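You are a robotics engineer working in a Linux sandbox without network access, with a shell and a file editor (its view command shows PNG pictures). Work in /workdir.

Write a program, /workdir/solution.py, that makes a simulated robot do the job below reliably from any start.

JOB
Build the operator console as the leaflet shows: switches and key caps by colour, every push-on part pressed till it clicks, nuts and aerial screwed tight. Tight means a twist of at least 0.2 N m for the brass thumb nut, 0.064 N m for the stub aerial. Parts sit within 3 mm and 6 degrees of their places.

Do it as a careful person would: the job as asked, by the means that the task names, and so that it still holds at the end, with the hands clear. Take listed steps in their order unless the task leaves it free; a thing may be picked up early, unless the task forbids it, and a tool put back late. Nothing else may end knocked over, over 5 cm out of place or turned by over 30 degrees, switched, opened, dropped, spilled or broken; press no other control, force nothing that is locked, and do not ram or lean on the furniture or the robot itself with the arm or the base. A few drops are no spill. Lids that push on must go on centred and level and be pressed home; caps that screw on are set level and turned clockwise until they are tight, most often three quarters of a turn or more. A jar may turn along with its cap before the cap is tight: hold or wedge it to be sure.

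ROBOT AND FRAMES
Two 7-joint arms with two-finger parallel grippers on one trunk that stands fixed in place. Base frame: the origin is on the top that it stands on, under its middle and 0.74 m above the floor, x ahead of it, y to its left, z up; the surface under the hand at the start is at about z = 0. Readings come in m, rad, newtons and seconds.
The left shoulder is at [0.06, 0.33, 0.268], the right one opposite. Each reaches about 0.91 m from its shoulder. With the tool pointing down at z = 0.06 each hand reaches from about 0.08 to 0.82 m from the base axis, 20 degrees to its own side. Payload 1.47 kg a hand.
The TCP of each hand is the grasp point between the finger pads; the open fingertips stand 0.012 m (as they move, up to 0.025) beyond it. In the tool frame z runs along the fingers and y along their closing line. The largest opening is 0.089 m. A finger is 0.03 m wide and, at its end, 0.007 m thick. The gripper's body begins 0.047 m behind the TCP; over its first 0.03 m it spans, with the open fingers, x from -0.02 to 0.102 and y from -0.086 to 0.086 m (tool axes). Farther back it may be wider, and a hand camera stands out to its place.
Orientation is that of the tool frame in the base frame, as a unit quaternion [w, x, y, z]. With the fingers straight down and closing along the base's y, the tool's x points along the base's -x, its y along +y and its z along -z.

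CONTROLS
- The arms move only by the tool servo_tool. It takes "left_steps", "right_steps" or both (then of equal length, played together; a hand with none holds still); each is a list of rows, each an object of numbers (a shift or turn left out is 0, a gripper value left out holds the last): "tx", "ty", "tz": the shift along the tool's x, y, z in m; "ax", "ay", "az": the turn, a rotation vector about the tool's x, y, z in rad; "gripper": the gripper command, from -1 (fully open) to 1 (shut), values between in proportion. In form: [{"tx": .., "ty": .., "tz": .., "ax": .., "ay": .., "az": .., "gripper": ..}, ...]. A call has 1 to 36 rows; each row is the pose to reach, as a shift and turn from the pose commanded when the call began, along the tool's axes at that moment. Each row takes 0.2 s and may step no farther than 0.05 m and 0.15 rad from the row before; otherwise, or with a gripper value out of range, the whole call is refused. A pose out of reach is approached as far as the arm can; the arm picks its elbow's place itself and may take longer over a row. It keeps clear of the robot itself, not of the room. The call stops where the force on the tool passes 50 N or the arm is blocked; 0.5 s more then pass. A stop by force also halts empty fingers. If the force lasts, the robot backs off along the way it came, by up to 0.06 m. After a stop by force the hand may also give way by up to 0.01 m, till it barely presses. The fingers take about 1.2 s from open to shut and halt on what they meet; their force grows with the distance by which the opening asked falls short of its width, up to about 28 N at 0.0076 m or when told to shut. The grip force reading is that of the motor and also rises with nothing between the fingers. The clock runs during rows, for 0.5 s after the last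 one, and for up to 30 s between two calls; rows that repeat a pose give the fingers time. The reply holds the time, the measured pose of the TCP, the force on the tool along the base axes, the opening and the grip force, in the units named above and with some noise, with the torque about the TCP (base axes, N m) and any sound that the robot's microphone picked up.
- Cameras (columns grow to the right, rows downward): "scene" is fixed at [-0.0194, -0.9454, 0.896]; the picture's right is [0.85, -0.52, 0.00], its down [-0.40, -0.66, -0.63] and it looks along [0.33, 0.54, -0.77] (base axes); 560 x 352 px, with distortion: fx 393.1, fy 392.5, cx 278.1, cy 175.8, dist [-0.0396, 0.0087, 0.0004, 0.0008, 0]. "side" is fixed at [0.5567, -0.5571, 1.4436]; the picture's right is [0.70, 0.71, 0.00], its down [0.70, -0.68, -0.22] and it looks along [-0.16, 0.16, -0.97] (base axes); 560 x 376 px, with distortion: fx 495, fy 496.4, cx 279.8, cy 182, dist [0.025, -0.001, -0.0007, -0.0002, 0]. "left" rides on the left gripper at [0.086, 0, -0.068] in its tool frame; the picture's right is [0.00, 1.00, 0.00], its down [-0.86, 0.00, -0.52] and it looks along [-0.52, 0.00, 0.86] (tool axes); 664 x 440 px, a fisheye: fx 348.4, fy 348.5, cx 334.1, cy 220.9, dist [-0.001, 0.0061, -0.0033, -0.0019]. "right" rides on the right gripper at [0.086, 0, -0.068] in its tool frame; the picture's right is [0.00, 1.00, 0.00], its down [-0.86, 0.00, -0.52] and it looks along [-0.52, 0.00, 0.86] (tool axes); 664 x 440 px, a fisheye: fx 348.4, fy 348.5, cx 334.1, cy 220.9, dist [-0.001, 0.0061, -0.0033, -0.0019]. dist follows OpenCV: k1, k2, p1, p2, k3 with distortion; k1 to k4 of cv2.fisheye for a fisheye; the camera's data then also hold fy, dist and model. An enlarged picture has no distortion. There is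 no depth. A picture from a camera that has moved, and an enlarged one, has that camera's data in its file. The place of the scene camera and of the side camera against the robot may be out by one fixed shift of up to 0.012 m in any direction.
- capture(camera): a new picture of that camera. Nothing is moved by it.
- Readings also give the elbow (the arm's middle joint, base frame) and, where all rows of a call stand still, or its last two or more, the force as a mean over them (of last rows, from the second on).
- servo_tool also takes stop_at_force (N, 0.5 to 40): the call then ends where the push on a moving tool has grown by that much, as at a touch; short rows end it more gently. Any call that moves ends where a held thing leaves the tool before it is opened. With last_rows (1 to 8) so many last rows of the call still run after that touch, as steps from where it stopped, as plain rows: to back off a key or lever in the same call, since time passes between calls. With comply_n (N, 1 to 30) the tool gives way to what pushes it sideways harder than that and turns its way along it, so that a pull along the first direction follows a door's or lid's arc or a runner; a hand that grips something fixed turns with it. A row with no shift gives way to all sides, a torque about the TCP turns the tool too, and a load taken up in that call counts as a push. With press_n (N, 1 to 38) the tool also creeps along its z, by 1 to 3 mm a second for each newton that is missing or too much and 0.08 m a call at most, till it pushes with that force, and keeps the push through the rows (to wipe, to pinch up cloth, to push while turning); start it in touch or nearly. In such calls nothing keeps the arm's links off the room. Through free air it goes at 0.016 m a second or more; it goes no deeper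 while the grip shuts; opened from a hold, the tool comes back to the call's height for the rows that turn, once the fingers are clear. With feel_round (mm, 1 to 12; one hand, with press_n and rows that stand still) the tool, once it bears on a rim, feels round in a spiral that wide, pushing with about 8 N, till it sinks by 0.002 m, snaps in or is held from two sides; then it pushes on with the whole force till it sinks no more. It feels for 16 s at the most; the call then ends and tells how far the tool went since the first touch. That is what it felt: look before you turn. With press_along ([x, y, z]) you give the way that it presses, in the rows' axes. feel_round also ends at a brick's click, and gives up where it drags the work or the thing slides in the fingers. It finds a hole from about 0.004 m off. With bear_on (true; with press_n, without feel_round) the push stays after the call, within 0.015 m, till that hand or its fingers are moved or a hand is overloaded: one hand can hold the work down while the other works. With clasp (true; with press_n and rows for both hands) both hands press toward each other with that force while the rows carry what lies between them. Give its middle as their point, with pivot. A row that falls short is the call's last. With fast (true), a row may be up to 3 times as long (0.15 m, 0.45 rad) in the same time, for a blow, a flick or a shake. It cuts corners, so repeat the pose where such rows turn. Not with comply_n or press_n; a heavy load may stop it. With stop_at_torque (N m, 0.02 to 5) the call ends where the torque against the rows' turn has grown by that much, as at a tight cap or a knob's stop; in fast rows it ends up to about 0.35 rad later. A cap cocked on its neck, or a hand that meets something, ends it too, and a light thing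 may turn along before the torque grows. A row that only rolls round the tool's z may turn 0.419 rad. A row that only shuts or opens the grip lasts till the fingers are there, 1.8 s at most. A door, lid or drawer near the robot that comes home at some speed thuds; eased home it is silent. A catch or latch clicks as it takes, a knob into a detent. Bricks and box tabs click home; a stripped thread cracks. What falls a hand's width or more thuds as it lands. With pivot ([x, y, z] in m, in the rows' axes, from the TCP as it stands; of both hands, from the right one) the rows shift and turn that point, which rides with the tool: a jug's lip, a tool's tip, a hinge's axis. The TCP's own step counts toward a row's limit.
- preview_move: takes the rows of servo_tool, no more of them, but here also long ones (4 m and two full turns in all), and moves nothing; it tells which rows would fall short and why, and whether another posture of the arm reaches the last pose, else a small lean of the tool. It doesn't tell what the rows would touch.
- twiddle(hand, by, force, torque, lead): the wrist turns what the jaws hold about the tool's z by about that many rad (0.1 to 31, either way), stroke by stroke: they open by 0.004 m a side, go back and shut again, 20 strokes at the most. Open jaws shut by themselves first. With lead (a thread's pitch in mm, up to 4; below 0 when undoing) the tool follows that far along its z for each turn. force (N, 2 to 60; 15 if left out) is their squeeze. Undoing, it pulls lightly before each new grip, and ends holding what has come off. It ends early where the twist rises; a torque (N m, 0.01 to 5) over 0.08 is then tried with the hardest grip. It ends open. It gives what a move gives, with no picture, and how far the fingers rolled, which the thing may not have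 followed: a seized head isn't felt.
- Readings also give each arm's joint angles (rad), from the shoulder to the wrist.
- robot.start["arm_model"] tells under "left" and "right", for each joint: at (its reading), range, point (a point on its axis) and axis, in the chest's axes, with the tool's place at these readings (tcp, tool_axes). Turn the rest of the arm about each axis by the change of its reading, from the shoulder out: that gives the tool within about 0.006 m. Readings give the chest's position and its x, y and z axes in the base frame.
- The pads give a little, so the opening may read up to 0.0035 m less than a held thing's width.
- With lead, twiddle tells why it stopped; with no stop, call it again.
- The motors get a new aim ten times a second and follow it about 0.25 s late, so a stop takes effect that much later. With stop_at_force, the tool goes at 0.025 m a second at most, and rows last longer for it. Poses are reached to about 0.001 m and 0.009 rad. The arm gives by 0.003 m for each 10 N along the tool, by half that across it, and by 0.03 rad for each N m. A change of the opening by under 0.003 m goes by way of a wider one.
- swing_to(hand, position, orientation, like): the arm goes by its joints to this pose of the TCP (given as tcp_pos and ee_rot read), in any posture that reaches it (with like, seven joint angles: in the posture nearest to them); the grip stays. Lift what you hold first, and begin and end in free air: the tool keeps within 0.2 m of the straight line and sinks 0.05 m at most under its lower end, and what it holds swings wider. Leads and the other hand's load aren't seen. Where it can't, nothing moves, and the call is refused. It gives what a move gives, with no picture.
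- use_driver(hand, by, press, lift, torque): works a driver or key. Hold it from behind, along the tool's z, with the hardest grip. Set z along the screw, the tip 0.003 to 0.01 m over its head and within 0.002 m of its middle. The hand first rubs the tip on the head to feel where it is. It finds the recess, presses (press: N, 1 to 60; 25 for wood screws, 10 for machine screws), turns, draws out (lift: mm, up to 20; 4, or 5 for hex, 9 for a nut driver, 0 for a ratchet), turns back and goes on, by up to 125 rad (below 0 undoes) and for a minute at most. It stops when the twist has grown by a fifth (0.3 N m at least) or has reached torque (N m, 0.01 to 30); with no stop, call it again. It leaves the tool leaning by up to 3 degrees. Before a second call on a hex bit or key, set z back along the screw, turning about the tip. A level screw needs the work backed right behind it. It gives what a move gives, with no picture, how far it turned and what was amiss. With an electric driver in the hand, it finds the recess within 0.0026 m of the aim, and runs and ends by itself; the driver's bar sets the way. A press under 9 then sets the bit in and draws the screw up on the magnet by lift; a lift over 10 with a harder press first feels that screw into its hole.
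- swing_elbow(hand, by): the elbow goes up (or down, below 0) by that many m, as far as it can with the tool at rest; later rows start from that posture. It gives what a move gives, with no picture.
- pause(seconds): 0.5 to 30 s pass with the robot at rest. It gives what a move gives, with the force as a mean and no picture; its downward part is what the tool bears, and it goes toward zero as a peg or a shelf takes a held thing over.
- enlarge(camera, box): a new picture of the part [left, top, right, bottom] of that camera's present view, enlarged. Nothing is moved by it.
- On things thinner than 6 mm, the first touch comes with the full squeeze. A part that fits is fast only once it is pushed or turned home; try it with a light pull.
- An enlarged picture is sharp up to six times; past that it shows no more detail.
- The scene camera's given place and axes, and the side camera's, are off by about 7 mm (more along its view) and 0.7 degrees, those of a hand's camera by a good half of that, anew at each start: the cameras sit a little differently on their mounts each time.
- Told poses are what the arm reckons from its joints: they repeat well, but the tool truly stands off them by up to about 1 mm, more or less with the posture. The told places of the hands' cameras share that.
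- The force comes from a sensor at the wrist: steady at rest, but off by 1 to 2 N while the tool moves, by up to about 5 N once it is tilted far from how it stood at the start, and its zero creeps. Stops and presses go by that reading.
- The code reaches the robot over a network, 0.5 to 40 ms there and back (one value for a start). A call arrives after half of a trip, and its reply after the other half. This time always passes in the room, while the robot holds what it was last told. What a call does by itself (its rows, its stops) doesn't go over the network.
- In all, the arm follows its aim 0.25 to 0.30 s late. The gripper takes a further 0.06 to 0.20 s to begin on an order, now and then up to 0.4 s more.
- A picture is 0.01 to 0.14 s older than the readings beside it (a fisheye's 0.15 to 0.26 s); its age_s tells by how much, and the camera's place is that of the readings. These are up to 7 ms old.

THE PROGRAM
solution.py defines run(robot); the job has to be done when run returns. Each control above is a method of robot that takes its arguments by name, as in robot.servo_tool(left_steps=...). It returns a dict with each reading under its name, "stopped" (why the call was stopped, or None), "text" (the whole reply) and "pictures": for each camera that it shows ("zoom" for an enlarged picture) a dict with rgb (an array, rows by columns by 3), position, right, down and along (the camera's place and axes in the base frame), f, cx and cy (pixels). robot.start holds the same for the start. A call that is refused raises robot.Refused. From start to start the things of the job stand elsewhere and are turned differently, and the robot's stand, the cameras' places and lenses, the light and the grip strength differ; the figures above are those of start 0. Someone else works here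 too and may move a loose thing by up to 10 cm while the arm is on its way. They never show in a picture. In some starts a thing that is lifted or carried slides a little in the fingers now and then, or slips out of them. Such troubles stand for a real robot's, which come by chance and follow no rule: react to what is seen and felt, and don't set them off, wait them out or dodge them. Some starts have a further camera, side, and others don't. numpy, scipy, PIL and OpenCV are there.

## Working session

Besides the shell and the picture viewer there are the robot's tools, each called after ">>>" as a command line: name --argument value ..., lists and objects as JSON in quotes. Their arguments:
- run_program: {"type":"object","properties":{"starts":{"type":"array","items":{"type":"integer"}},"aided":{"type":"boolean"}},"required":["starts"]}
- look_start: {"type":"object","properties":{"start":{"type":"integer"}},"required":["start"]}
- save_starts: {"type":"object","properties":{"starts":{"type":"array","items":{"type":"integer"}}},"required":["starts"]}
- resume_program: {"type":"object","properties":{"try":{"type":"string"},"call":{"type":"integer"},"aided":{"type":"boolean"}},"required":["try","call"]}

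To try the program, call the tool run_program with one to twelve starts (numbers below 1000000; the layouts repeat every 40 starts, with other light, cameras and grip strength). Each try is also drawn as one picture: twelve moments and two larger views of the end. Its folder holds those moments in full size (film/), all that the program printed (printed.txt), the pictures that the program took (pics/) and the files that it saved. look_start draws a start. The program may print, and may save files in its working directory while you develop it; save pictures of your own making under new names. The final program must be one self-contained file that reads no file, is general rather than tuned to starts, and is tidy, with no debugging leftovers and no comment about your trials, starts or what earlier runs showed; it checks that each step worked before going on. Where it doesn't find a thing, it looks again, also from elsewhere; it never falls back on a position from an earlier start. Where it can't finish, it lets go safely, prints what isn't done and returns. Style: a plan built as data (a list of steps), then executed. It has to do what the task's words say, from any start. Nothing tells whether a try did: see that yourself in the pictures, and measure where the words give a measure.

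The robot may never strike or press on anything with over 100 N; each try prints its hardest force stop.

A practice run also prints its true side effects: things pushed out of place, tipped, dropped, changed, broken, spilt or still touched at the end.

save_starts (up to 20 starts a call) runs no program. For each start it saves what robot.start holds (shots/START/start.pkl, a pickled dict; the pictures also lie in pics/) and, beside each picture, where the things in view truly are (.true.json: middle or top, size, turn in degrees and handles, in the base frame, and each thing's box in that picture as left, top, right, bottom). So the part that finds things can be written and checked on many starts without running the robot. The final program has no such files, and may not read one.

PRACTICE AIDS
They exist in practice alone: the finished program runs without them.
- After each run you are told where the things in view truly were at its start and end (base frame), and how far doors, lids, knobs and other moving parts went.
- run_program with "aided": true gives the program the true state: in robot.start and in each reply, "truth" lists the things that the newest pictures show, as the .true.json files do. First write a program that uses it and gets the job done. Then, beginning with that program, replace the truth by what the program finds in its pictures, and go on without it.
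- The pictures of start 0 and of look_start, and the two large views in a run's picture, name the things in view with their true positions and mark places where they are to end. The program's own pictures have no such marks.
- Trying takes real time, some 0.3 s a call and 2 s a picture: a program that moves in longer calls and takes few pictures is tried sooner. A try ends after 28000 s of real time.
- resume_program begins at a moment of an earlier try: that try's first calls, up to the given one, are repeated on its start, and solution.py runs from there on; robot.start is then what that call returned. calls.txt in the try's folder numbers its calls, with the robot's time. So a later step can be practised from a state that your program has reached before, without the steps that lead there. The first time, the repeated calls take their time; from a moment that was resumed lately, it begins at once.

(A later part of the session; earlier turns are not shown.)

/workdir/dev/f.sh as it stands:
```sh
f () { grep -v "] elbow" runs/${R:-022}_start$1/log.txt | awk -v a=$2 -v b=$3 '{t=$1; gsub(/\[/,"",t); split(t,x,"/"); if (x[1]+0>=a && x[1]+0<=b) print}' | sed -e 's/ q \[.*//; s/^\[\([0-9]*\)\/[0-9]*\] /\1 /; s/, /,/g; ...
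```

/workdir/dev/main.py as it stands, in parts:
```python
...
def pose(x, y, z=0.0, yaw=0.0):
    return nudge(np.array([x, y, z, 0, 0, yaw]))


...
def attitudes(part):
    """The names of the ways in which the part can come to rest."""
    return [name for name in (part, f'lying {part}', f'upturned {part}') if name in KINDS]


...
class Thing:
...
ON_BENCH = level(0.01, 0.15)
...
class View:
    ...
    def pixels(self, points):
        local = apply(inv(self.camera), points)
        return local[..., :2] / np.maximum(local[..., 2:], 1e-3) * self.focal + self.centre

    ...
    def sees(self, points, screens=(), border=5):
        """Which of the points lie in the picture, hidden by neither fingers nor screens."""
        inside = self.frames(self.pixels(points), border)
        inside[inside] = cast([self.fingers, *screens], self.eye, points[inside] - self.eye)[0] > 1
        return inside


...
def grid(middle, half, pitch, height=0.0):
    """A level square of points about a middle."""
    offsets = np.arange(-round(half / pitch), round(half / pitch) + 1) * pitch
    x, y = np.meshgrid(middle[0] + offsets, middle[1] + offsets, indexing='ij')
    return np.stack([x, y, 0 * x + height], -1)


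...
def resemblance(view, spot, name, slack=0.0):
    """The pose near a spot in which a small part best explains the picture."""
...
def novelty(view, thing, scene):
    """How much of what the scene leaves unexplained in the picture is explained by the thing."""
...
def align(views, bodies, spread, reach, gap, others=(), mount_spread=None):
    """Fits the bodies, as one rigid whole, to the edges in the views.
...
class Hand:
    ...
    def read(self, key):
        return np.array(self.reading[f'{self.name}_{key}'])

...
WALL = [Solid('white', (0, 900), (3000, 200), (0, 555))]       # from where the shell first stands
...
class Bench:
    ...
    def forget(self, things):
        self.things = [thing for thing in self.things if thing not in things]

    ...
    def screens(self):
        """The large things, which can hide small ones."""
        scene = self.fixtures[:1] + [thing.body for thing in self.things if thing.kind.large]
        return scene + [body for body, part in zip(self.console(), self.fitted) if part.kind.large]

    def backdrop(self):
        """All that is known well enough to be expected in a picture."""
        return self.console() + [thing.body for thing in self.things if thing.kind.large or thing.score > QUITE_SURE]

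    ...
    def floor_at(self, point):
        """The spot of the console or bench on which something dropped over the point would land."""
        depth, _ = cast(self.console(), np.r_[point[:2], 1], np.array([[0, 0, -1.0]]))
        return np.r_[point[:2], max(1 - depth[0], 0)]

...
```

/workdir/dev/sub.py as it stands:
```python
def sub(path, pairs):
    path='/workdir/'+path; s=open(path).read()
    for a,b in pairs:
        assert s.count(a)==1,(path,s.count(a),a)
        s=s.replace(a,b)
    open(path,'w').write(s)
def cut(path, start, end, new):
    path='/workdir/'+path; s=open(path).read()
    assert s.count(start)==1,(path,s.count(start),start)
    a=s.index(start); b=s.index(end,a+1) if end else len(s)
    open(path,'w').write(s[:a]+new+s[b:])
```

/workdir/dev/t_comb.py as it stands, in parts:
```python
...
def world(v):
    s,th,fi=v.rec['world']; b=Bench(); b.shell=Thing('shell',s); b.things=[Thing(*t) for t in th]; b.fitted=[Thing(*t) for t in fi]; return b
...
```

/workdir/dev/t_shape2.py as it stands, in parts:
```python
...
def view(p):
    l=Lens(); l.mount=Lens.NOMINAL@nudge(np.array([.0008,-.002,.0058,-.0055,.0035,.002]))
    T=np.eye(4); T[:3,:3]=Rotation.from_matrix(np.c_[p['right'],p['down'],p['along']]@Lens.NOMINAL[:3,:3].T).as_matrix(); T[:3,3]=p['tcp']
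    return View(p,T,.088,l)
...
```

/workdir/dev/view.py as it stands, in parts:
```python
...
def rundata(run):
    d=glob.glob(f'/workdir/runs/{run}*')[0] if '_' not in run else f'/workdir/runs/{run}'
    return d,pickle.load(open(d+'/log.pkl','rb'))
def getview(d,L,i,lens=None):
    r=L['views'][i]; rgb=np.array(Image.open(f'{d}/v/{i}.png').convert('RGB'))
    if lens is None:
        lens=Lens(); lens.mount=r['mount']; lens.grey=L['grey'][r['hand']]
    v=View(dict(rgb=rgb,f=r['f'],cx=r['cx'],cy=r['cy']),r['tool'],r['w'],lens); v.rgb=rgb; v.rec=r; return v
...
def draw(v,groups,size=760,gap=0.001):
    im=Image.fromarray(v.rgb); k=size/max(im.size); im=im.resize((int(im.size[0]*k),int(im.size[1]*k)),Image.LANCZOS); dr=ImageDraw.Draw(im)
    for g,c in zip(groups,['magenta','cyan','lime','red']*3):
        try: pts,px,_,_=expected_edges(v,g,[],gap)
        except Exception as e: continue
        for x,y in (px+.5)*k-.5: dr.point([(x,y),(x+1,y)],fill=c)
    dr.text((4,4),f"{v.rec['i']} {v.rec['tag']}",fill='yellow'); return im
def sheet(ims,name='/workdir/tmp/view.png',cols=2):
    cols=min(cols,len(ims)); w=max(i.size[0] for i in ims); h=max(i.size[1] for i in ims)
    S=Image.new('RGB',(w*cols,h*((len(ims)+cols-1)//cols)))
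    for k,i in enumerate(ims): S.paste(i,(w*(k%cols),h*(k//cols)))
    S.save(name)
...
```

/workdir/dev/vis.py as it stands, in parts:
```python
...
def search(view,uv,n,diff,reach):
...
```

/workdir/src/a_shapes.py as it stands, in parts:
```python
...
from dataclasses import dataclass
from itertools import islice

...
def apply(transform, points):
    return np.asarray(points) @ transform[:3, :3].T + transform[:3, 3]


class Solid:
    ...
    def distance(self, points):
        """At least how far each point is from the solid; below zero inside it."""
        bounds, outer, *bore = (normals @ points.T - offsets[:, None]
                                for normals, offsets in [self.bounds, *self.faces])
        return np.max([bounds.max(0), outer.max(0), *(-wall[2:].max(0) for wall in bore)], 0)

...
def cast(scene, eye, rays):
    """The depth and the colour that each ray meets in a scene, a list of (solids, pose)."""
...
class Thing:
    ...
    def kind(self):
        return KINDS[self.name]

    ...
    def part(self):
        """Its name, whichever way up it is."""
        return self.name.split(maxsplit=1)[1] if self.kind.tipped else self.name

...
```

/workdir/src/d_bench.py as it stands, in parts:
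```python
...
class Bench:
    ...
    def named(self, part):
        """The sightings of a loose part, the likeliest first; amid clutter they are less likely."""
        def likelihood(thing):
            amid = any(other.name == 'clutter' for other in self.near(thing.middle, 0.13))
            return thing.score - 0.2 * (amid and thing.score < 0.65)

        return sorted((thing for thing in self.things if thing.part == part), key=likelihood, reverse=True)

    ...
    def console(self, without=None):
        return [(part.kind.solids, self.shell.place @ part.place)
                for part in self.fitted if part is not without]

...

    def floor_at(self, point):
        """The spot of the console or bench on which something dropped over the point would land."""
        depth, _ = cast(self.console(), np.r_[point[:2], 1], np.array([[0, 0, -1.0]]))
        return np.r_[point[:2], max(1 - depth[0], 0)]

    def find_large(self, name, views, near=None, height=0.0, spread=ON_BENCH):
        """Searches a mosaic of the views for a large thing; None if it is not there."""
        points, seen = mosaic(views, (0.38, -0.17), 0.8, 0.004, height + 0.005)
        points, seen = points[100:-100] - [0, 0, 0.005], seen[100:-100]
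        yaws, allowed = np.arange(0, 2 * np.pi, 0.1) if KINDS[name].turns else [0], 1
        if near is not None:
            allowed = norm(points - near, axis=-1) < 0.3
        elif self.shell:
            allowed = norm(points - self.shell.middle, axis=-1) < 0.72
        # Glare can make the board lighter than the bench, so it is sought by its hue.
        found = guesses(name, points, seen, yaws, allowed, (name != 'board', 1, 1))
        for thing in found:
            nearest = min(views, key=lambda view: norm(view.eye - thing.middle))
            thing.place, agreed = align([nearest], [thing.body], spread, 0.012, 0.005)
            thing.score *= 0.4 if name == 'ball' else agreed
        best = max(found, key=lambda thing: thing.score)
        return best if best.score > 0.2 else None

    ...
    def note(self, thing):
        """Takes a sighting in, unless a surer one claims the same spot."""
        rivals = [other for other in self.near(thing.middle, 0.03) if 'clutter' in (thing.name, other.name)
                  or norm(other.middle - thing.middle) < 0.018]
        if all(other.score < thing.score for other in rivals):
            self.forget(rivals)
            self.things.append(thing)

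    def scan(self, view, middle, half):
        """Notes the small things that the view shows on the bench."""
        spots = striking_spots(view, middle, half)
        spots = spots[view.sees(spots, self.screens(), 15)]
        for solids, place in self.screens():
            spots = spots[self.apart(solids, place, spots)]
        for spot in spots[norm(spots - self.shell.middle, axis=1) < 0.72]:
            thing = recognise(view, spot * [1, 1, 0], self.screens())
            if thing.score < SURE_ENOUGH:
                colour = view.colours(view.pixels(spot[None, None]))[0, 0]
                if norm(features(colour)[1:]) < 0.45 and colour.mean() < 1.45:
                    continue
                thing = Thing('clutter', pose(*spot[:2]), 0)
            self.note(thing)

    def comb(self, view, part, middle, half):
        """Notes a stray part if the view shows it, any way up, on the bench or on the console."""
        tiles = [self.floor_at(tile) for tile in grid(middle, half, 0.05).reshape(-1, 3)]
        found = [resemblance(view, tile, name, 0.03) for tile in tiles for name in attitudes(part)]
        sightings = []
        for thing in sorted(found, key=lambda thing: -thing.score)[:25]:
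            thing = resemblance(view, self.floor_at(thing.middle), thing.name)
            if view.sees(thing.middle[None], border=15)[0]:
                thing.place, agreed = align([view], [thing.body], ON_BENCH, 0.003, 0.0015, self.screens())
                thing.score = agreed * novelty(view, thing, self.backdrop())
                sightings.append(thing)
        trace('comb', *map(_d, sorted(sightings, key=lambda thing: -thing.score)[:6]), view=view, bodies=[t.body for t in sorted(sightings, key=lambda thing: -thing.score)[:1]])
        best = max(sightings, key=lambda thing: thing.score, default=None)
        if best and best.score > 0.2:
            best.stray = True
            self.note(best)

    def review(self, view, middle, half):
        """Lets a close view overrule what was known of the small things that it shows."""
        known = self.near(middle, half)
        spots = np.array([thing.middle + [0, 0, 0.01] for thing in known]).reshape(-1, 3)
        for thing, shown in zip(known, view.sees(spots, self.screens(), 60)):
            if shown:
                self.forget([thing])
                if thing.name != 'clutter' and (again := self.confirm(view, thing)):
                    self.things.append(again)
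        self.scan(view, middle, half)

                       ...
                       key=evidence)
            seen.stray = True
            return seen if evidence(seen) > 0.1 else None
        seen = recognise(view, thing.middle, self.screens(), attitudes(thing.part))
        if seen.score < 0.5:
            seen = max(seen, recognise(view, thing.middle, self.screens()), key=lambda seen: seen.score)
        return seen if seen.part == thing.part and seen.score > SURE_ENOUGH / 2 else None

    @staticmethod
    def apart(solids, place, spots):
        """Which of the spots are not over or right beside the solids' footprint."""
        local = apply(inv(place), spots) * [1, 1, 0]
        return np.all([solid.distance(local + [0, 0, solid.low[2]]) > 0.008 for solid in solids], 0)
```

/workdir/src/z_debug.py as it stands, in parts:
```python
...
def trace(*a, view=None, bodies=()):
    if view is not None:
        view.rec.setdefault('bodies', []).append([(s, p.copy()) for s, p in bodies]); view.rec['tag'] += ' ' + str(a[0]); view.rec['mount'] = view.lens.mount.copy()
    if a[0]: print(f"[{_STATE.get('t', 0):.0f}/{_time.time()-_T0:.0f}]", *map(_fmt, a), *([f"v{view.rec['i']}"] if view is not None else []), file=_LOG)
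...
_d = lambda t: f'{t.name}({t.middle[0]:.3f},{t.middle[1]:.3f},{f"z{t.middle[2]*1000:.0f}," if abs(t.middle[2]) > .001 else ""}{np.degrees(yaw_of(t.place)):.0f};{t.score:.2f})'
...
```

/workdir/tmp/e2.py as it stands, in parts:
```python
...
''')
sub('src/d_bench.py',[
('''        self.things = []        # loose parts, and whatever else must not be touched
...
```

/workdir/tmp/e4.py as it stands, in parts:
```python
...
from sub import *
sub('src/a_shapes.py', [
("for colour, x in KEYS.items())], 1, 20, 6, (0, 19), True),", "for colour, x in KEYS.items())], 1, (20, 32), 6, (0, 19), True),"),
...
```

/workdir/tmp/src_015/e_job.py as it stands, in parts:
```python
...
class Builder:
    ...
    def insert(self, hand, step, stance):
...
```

View /workdir/tmp/view.png

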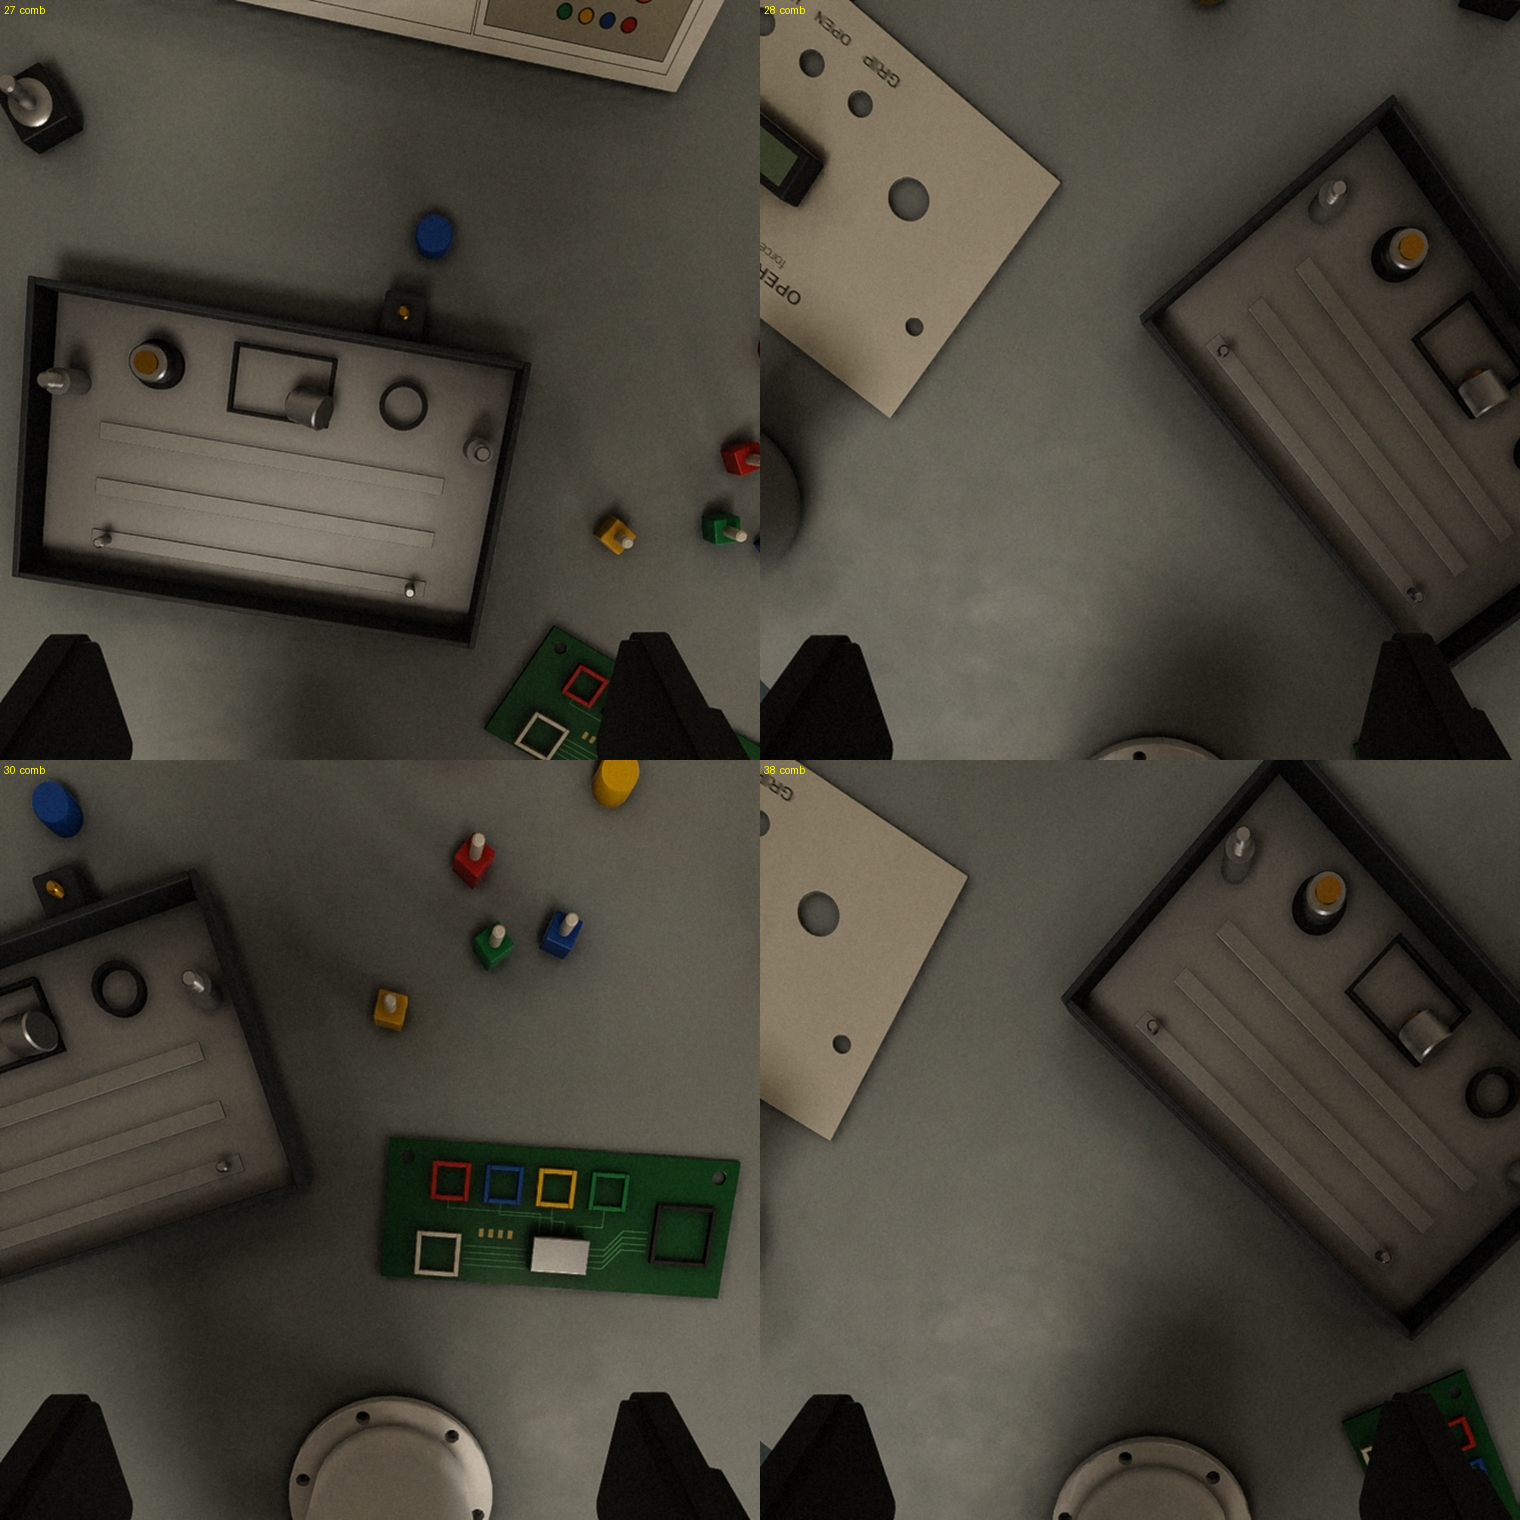

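```bash
cd /workdir/dev; cat cases.py 2>/dev/null | head -20; cat > t_m.py <<'E'
from t_comb import *
d,L=rundata('031_start93'); ims=[]
for i in (27,28,30,38):
    v=getview(d,L,i); b=world(v); b.fixtures[1:]=[(WALL,b.shell.place)]
    b.forget([t for t in b.things if t.stray])
    spot=b.floor_at(np.array([.373,-.232])); spot[2]=.0086
    out=[]
    for name in attitudes('motor'):
        for sl in (0.03,0.0,):
            t=resemblance(v,spot,name,sl); r=t.score
            t.place,ag=align([v],[t.body],ON_BENCH,0.003,0.0015,b.screens())
            nv=novelty(v,t,b.backdrop()); print(i,name,sl,main._d(t),f'res {r:.2f} ag {ag:.2f} nov {nv:.2f}')
        out.append(t)
    best=[]
    for yaw in np.arange(0,6.28,.314):
        t=Thing('lying motor',pose(*spot,yaw)); t.place,ag=align([v],[t.body],ON_BENCH,0.004,0.0015,b.screens()); nv=novelty(v,t,b.backdrop()); t.score=ag*nv; best.append((t.score,ag,nv,t))
    best.sort(key=lambda x:-x[0])
    for s,ag,nv,t in best[:3]: print('   brute',main._d(t),f'{ag:.2f} {nv:.2f}')
    im=draw(v,[[best[0][3].body]],v.rgb.shape[0]*3,0.001); c=v.pixels(spot+[0,0,.01])*3; ims.append(im.crop((c[0]-200,c[1]-200,c[0]+200,c[1]+200)).point(lambda x:min(255,x*1.8)))
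sheet(ims,cols=4)
E
OMP_NUM_THREADS=1 timeout 400 python3 t_m.py
```

```text
27 motor 0.03 motor(0.388,-0.262,z9,0;0.12) res 0.12 ag 0.10 nov -3.34
27 motor 0.0 motor(0.378,-0.216,z9,-0;0.11) res 0.11 ag 0.12 nov -0.10
27 lying motor 0.03 lying motor(0.392,-0.231,z9,90;0.32) res 0.32 ag 0.41 nov -0.08
27 lying motor 0.0 lying motor(0.376,-0.217,z9,19;0.28) res 0.28 ag 0.20 nov 0.17
27 upturned motor 0.03 upturned motor(0.375,-0.211,z9,0;0.36) res 0.36 ag 0.24 nov -0.21
27 upturned motor 0.0 upturned motor(0.388,-0.217,z9,0;0.33) res 0.33 ag 0.31 nov 0.19
   brute lying motor(0.373,-0.231,z9,76;0.07) 0.37 0.18
   brute lying motor(0.373,-0.231,z9,-94;0.06) 0.38 0.16
   brute lying motor(0.376,-0.231,z9,110;0.05) 0.36 0.13
28 motor 0.03 motor(0.371,-0.230,z9,0;0.28) res 0.28 ag 0.14 nov 0.07
28 motor 0.0 motor(0.371,-0.230,z9,0;0.28) res 0.28 ag 0.14 nov 0.07
28 lying motor 0.03 lying motor(0.371,-0.229,z9,-106;0.46) res 0.46 ag 0.42 nov 0.36
28 lying motor 0.0 lying motor(0.371,-0.229,z9,-106;0.46) res 0.46 ag 0.42 nov 0.36
28 upturned motor 0.03 upturned motor(0.369,-0.230,z9,-0;0.52) res 0.52 ag 0.44 nov 0.50
28 upturned motor 0.0 upturned motor(0.369,-0.230,z9,-0;0.52) res 0.52 ag 0.44 nov 0.50
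   brute lying motor(0.373,-0.229,z9,-96;0.25) 0.42 0.59
   brute lying motor(0.374,-0.233,z9,82;0.24) 0.47 0.52
   brute lying motor(0.374,-0.233,z9,84;0.21) 0.40 0.52
30 motor 0.03 motor(0.373,-0.236,z9,0;0.23) res 0.23 ag 0.24 nov -0.46
30 motor 0.0 motor(0.373,-0.236,z9,0;0.23) res 0.23 ag 0.24 nov -0.46
30 lying motor 0.03 lying motor(0.373,-0.232,z9,-106;0.39) res 0.39 ag 0.46 nov 0.09
30 lying motor 0.0 lying motor(0.373,-0.232,z9,-106;0.39) res 0.39 ag 0.46 nov 0.09
30 upturned motor 0.03 upturned motor(0.372,-0.217,z9,-0;0.37) res 0.37 ag 0.28 nov -0.11
30 upturned motor 0.0 upturned motor(0.372,-0.217,z9,-0;0.35) res 0.35 ag 0.28 nov -0.13
   brute lying motor(0.372,-0.232,z9,-122;0.04) 0.59 0.07
   brute lying motor(0.373,-0.232,z9,-105;0.04) 0.43 0.09
   brute lying motor(0.374,-0.231,z9,-88;0.01) 0.37 0.03
38 motor 0.03 motor(0.371,-0.230,z9,0;0.31) res 0.31 ag 0.26 nov -0.08
38 motor 0.0 motor(0.371,-0.230,z9,0;0.31) res 0.31 ag 0.26 nov -0.08
38 lying motor 0.03 lying motor(0.372,-0.230,z9,-179;0.46) res 0.46 ag 0.42 nov 0.13
38 lying motor 0.0 lying motor(0.372,-0.230,z9,-179;0.46) res 0.46 ag 0.42 nov 0.13
38 upturned motor 0.03 upturned motor(0.373,-0.230,z9,0;0.59) res 0.59 ag 0.48 nov 0.22
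38 upturned motor 0.0 upturned motor(0.373,-0.230,z9,0;0.59) res 0.59 ag 0.48 nov 0.22
   brute lying motor(0.375,-0.231,z9,100;0.21) 0.54 0.38
   brute lying motor(0.374,-0.232,z9,78;0.18) 0.44 0.42
   brute lying motor(0.376,-0.231,z9,-112;0.13) 0.42 0.32
```

View /workdir/tmp/view.png

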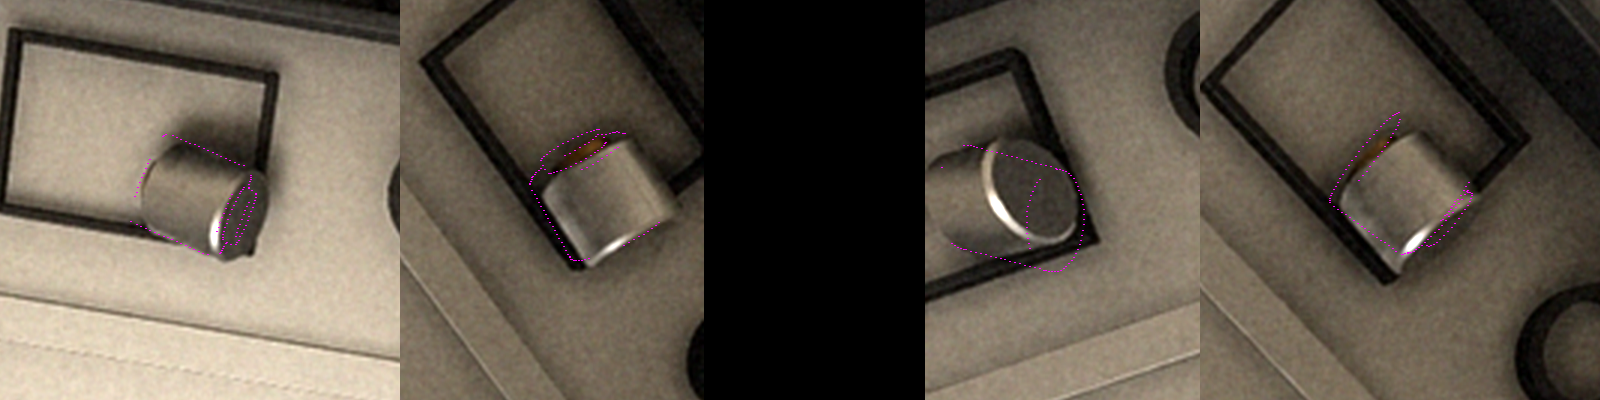

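```bash
cd /workdir; source dev/f.sh; R=031 f 93 471 2000 170 | grep -v -E "no way|preview|observe|picked NONE" | awk '{ if ($2=="comb") print $1,$2,$3,$4,$5,$6; else print }' | cut -c1-120 | tail -42
```

```text
1231 comb lying motor(0.373,-0.229,z9,-97;0.26) upturned motor(0.369,-0.227,z9,0;0.19)
1244 comb upturned motor(0.434,-0.281,z22,0;0.26) upturned motor(0.434,-0.281,z22,-0;0.26)
1256 comb lying motor(0.078,-0.384,37;0.34) upturned motor(0.118,-0.319,0;0.18)
1270 comb lying motor(0.583,-0.154,-34;0.36) upturned motor(0.574,-0.077,0;0.18)
1304 MISHAP no good hold on the motor was found
1308 comb upturned motor(0.369,-0.229,z9,-0;0.27) upturned motor(0.369,-0.229,z9,-0;0.27)
1321 comb lying motor(0.583,-0.152,-17;0.37) lying motor(0.437,-0.267,z28,89;0.12)
1334 comb upturned motor(0.113,-0.363,0;0.21) upturned motor(0.113,-0.360,0;0.20)
1347 comb upturned motor(0.570,-0.389,-0;0.24) upturned motor(0.403,-0.335,z9,-0;0.11)
1368 comb upturned motor(0.080,0.273,-0;0.24) lying motor(0.103,0.292,-138;0.16)
1382 comb upturned motor(0.577,0.018,-0;0.17) lying motor(0.358,0.323,-175;0.14)
1398 comb upturned motor(0.136,-0.730,0;0.04) lying motor(0.052,-0.801,19;0.03)
1411 comb lying motor(0.624,-0.734,92;0.07) lying motor(0.624,-0.734,92;0.07)
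1427 comb upturned motor(0.117,0.320,0;0.23) upturned motor(0.117,0.320,0;0.23)
1442 comb upturned motor(0.441,0.577,0;0.21) upturned motor(0.428,0.594,-0;0.19)
1483 MISHAP no good hold on the motor was found
1487 comb lying motor(0.081,-0.275,156;0.24) upturned motor(0.370,-0.230,z9,0;0.21)
1500 comb lying motor(0.582,-0.152,-18;0.27) motor(0.438,-0.267,z28,0;0.16) motor(0.438,-0.267,z28,0;0.16)
1513 comb upturned motor(0.104,-0.374,0;0.24) upturned motor(0.104,-0.374,-0;0.24)
1526 comb upturned motor(0.571,-0.390,-0;0.22) upturned motor(0.571,-0.390,-0;0.22)
1547 comb upturned motor(0.106,0.291,0;0.21) lying motor(0.104,0.292,-136;0.12)
1560 comb upturned motor(0.576,0.018,-0;0.15) upturned motor(0.576,0.018,0;0.15)
1579 comb upturned motor(0.085,-0.765,-0;0.04) upturned motor(0.146,-0.764,-0;0.04)
1592 comb upturned motor(0.490,-0.731,-0;0.04) upturned motor(0.490,-0.731,-0;0.04)
1608 comb lying motor(0.257,0.600,113;0.15) lying motor(0.257,0.600,113;0.15)
1622 comb upturned motor(0.442,0.577,-0;0.22) upturned motor(0.442,0.577,-0;0.22)
1664 MISHAP no good hold on the motor was found
1669 comb lying motor(0.080,-0.275,-20;0.27) lying motor(0.374,-0.230,z9,-99;0.20)
1682 comb lying motor(0.583,-0.154,-16;0.25) upturned motor(0.575,-0.082,0;0.18)
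1695 comb upturned motor(0.104,-0.372,-0;0.15) upturned motor(0.104,-0.372,0;0.15)
1708 comb upturned motor(0.570,-0.389,0;0.27) upturned motor(0.570,-0.389,-0;0.27)
1728 comb lying motor(0.074,0.274,15;0.17) lying motor(0.256,0.318,-67;0.17)
1741 comb upturned motor(0.578,0.018,-0;0.14) lying motor(0.577,0.018,-99;0.10)
1760 comb lying motor(0.052,-0.892,-19;0.05) upturned motor(0.165,-0.731,-0;0.04)
1773 comb lying motor(0.626,-0.734,88;0.07) lying motor(0.626,-0.734,88;0.07)
1790 comb upturned motor(0.115,0.358,0;0.20) upturned motor(0.113,0.363,-0;0.18)
1803 comb upturned motor(0.442,0.576,-0;0.19) upturned motor(0.442,0.576,0;0.19)
1846 measured upturned motor(0.570,-0.389,0;0.27) moved [0.0,0.0] v169
1855 !! servo_tool stopped in row 1 (right hand): the held thing left the tool; the commanded pose is now the measured o
1857 MISHAP the fingers did not close on the upturned motor
1869 swung right
1870 end
```

```bash
cd /workdir; for d in runs/02[2-9]_* runs/03*; do n=$(grep -c "] comb" $d/log.txt 2>/dev/null); [ "$n" != "0" ] && [ -n "$n" ] && echo -n "$(basename $d):$n "; done; echo; cp -r src tmp/src_031
python3 - <<'E'
import sys; sys.path.insert(0,'dev')
from sub import *
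cut('src/d_bench.py','    def floor_at(self, point):','    def find_large(','''    def floor_at(self, point):
        """The spot of the bench or of a large part at which something dropped over the point would rest."""
        floors = self.console() + [thing.body for thing in self.things if thing.kind.large and thing.kind.tips]
        depths, _ = cast(floors, np.r_[point[:2], 1], grid((0, 0), 0.012, 0.012, -1).reshape(-1, 3))
        return np.r_[point[:2], max(1 - np.median(depths), 0)]

    def exposed(self, view, spots, barriers):
        """Which of the spots are within reach and in sight, and not over or right beside the barriers."""
        shown = view.sees(spots, self.screens(), 15) & (norm(spots - self.shell.middle, axis=1) < 0.72)
        for solids, place in barriers:
            local = apply(inv(place), spots) * [1, 1, 0]
            shown &= np.all([solid.distance(local + [0, 0, solid.low[2]]) > 0.008 for solid in solids], 0)
        return shown

''')
sub('src/d_bench.py',[('''        spots = spots[view.sees(spots, self.screens(), 15)]
        for solids, place in self.screens():
            spots = spots[self.apart(solids, place, spots)]
        for spot in spots[norm(spots - self.shell.middle, axis=1) < 0.72]:
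''','''        for spot in spots[self.exposed(view, spots, self.screens())]:
''')])
cut('src/d_bench.py','    def comb(self','    def review(','''    def comb(self, view, part, middle, half):
        """Notes a stray part if the view shows it, any way up, on the bench or on a large part."""
        def likely(things):
            tops = np.array([thing.middle + [0, 0, 0.012] for thing in things]).reshape(-1, 3)
            return sorted(compress(things, self.exposed(view, tops, barriers)), key=lambda thing: -thing.score)

        barriers = self.fixtures + [thing.body for thing in self.things if thing.kind.large and not thing.kind.tips]
        tiles = [self.floor_at(tile) for tile in grid(middle, half, 0.04).reshape(-1, 3)]
        rough = likely([resemblance(view, tile, name, 0.022) for tile in tiles for name in attitudes(part)])
        sightings = [resemblance(view, self.floor_at(thing.middle), thing.name) for thing in rough[:40]]
        for thing in sightings:
            thing.place, agreed = align([view], [thing.body], ON_BENCH, 0.003, 0.0015, self.screens())
            thing.score, thing.stray = agreed * novelty(view, thing, self.backdrop()), True
        trace('comb', *map(_d, likely(sightings)[:6]), view=view, bodies=[t.body for t in likely(sightings)[:1]])
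        for best in likely(sightings)[:1]:
            if best.score > 0.17:
                self.note(best)

''')
s=open('src/d_bench.py').read(); i=s.index('\n    @staticmethod\n    def apart'); open('src/d_bench.py','w').write(s[:i]+'\n\n')
sub('src/a_shapes.py',[('from itertools import islice','from itertools import compress, islice')])
E
tail -5 src/d_bench.py | cat -A | cut -c1-60
cat > dev/t_c2.py <<'E'
from t_comb import *
import re
for r in sys.argv[1:]:
    ids=None
    if ':' in r: r,ids=r.split(':'); ids=[int(x) for x in ids.split(',')]
    d,L=rundata(r); lines=open(d+'/log.txt').read().split('\n')
    for k,l in enumerate(lines):
        if '] comb' in l:
            i=int(l.split()[-1][1:])
            if ids and i not in ids: continue
            m=re.search(r'comb (?:lying |upturned )?([a-z ]+)\(',l); part=m[1]
            v=getview(d,L,i); b=world(v); b.fixtures[1:]=[(WALL,b.shell.place)]; b.forget([t for t in b.named(part) if t.stray])
            O=[]; main.trace=lambda *a,**kw: O.append(a[1:]); t=time.time(); b.comb(v,part,v.rec['point'],0.15)
            later=next((re.search(r'measured (.*?\))',x)[1] for x in lines[k:] if 'measured' in x and part in x),'')
            print(r,i,'OLD',re.search(r'comb (.*?\))',l)[1],'| NEW',*O[0][:3],'| later',later,f'{time.time()-t:.0f}s',flush=True)
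E
cd dev; OMP_NUM_THREADS=1 timeout 550 python3 t_c2.py 031_start93:27,28,29,30,31,38,39,40,41,42,43,46,47 | sed 's/ motor//g'
```

```text
022_start36:1 022_start37:10 022_start38:5 022_start48:3 022_start56:10 022_start58:37 022_start66:2 024_start107:1 024_start110:1 024_start112:3 024_start114:1 024_start115:3 024_start82:5 024_start98:1 028_start152:5 031_start103:1 031_start105:1 031_start106:2 031_start125:1 031_start84:1 031_start88:5 031_start92:1 031_start93:94 031_start95:1 
        if seen.score < 0.5:$
            seen = max(seen, recognise(view, thing.middle, s
        return seen if seen.part == thing.part and seen.scor
$
$
031_start93 27 OLD upturned(0.565,-0.384,0;0.16) | NEW upturned(0.378,-0.215,z9,-0;0.03) lying(0.305,-0.353,z-0,-109;-0.02) lying(0.245,-0.288,z0,178;-0.02) | later upturned(0.570,-0.389,0;0.27) 10s
031_start93 28 OLD lying(0.046,-0.010,-22;0.24) | NEW upturned(0.369,-0.231,z9,-0;0.21) upturned(0.369,-0.231,z9,0;0.21) lying(0.371,-0.229,z9,-106;0.13) | later upturned(0.570,-0.389,0;0.27) 10s
031_start93 29 OLD upturned(0.571,-0.386,0;0.21) | NEW upturned(0.404,-0.333,z9,-0;0.20) upturned(0.375,-0.234,z9,0;0.12) lying(0.377,-0.235,z9,141;0.10) | later upturned(0.570,-0.389,0;0.27) 11s
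031_start93 30 OLD lying(0.076,-0.385,19;0.32) | NEW lying(0.198,-0.437,z3,72;0.07) upturned(0.197,-0.435,z3,-0;0.07) upturned(0.197,-0.435,z3,0;0.07) | later upturned(0.570,-0.389,0;0.27) 11s
031_start93 31 OLD lying(0.583,-0.153,-18;0.33) | NEW(0.393,0.018,z0,0;0.09) upturned(0.380,0.031,z0,0;0.05) upturned(0.499,-0.075,z0,-0;0.04) | later upturned(0.570,-0.389,0;0.27) 11s
031_start93 38 OLD lying(0.078,-0.275,-15;0.29) | NEW lying(0.375,-0.229,z9,-91;0.20) lying(0.375,-0.229,z9,-91;0.20) lying(0.374,-0.230,z9,-105;0.20) | later upturned(0.570,-0.389,0;0.27) 10s
031_start93 39 OLD lying(0.584,-0.148,1;0.22) | NEW upturned(0.405,-0.131,z9,-0;0.06) upturned(0.500,-0.075,z0,-0;0.04) upturned(0.500,-0.075,z0,0;0.04) | later upturned(0.570,-0.389,0;0.27) 11s
031_start93 40 OLD lying(0.076,-0.386,18;0.24) | NEW lying(0.198,-0.437,z3,-109;0.10) upturned(0.197,-0.439,z3,0;0.06) upturned(0.376,-0.328,z9,0;0.01) | later upturned(0.570,-0.389,0;0.27) 11s
031_start93 41 OLD upturned(0.569,-0.388,0;0.26) | NEW upturned(0.404,-0.333,z9,-0;0.06) upturned(0.359,-0.332,z9,-0;0.04) lying(0.360,-0.334,z9,-177;0.02) | later upturned(0.570,-0.389,0;0.27) 10s
031_start93 42 OLD lying(0.257,0.316,111;0.21) | NEW lying(0.257,0.316,z-0,111;0.21) upturned(0.254,0.323,z0,-0;0.16) upturned(0.097,-0.003,z-0,-0;0.03) | later upturned(0.570,-0.389,0;0.27) 10s
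031_start93 43 OLD lying(0.575,0.018,-107;0.12) | NEW lying(0.436,0.320,z0,138;0.05) lying(0.436,0.320,z0,138;0.05) upturned(0.554,0.149,z-0,0;0.04) | later upturned(0.570,-0.389,0;0.27) 11s
031_start93 46 OLD upturned(0.082,0.385,0;0.22) | NEW upturned(0.263,0.337,z-0,-0;0.15) upturned(0.263,0.337,z-0,-0;0.15) lying(0.347,0.338,z-0,-95;0.11) | later upturned(0.570,-0.389,0;0.27) 10s
031_start93 47 OLD upturned(0.441,0.576,-0;0.24) | NEW lying(0.544,0.471,z-0,7;0.14) lying(0.544,0.471,z-0,7;0.14) lying(0.544,0.471,z-0,7;0.14) | later upturned(0.570,-0.389,0;0.27) 10s
```

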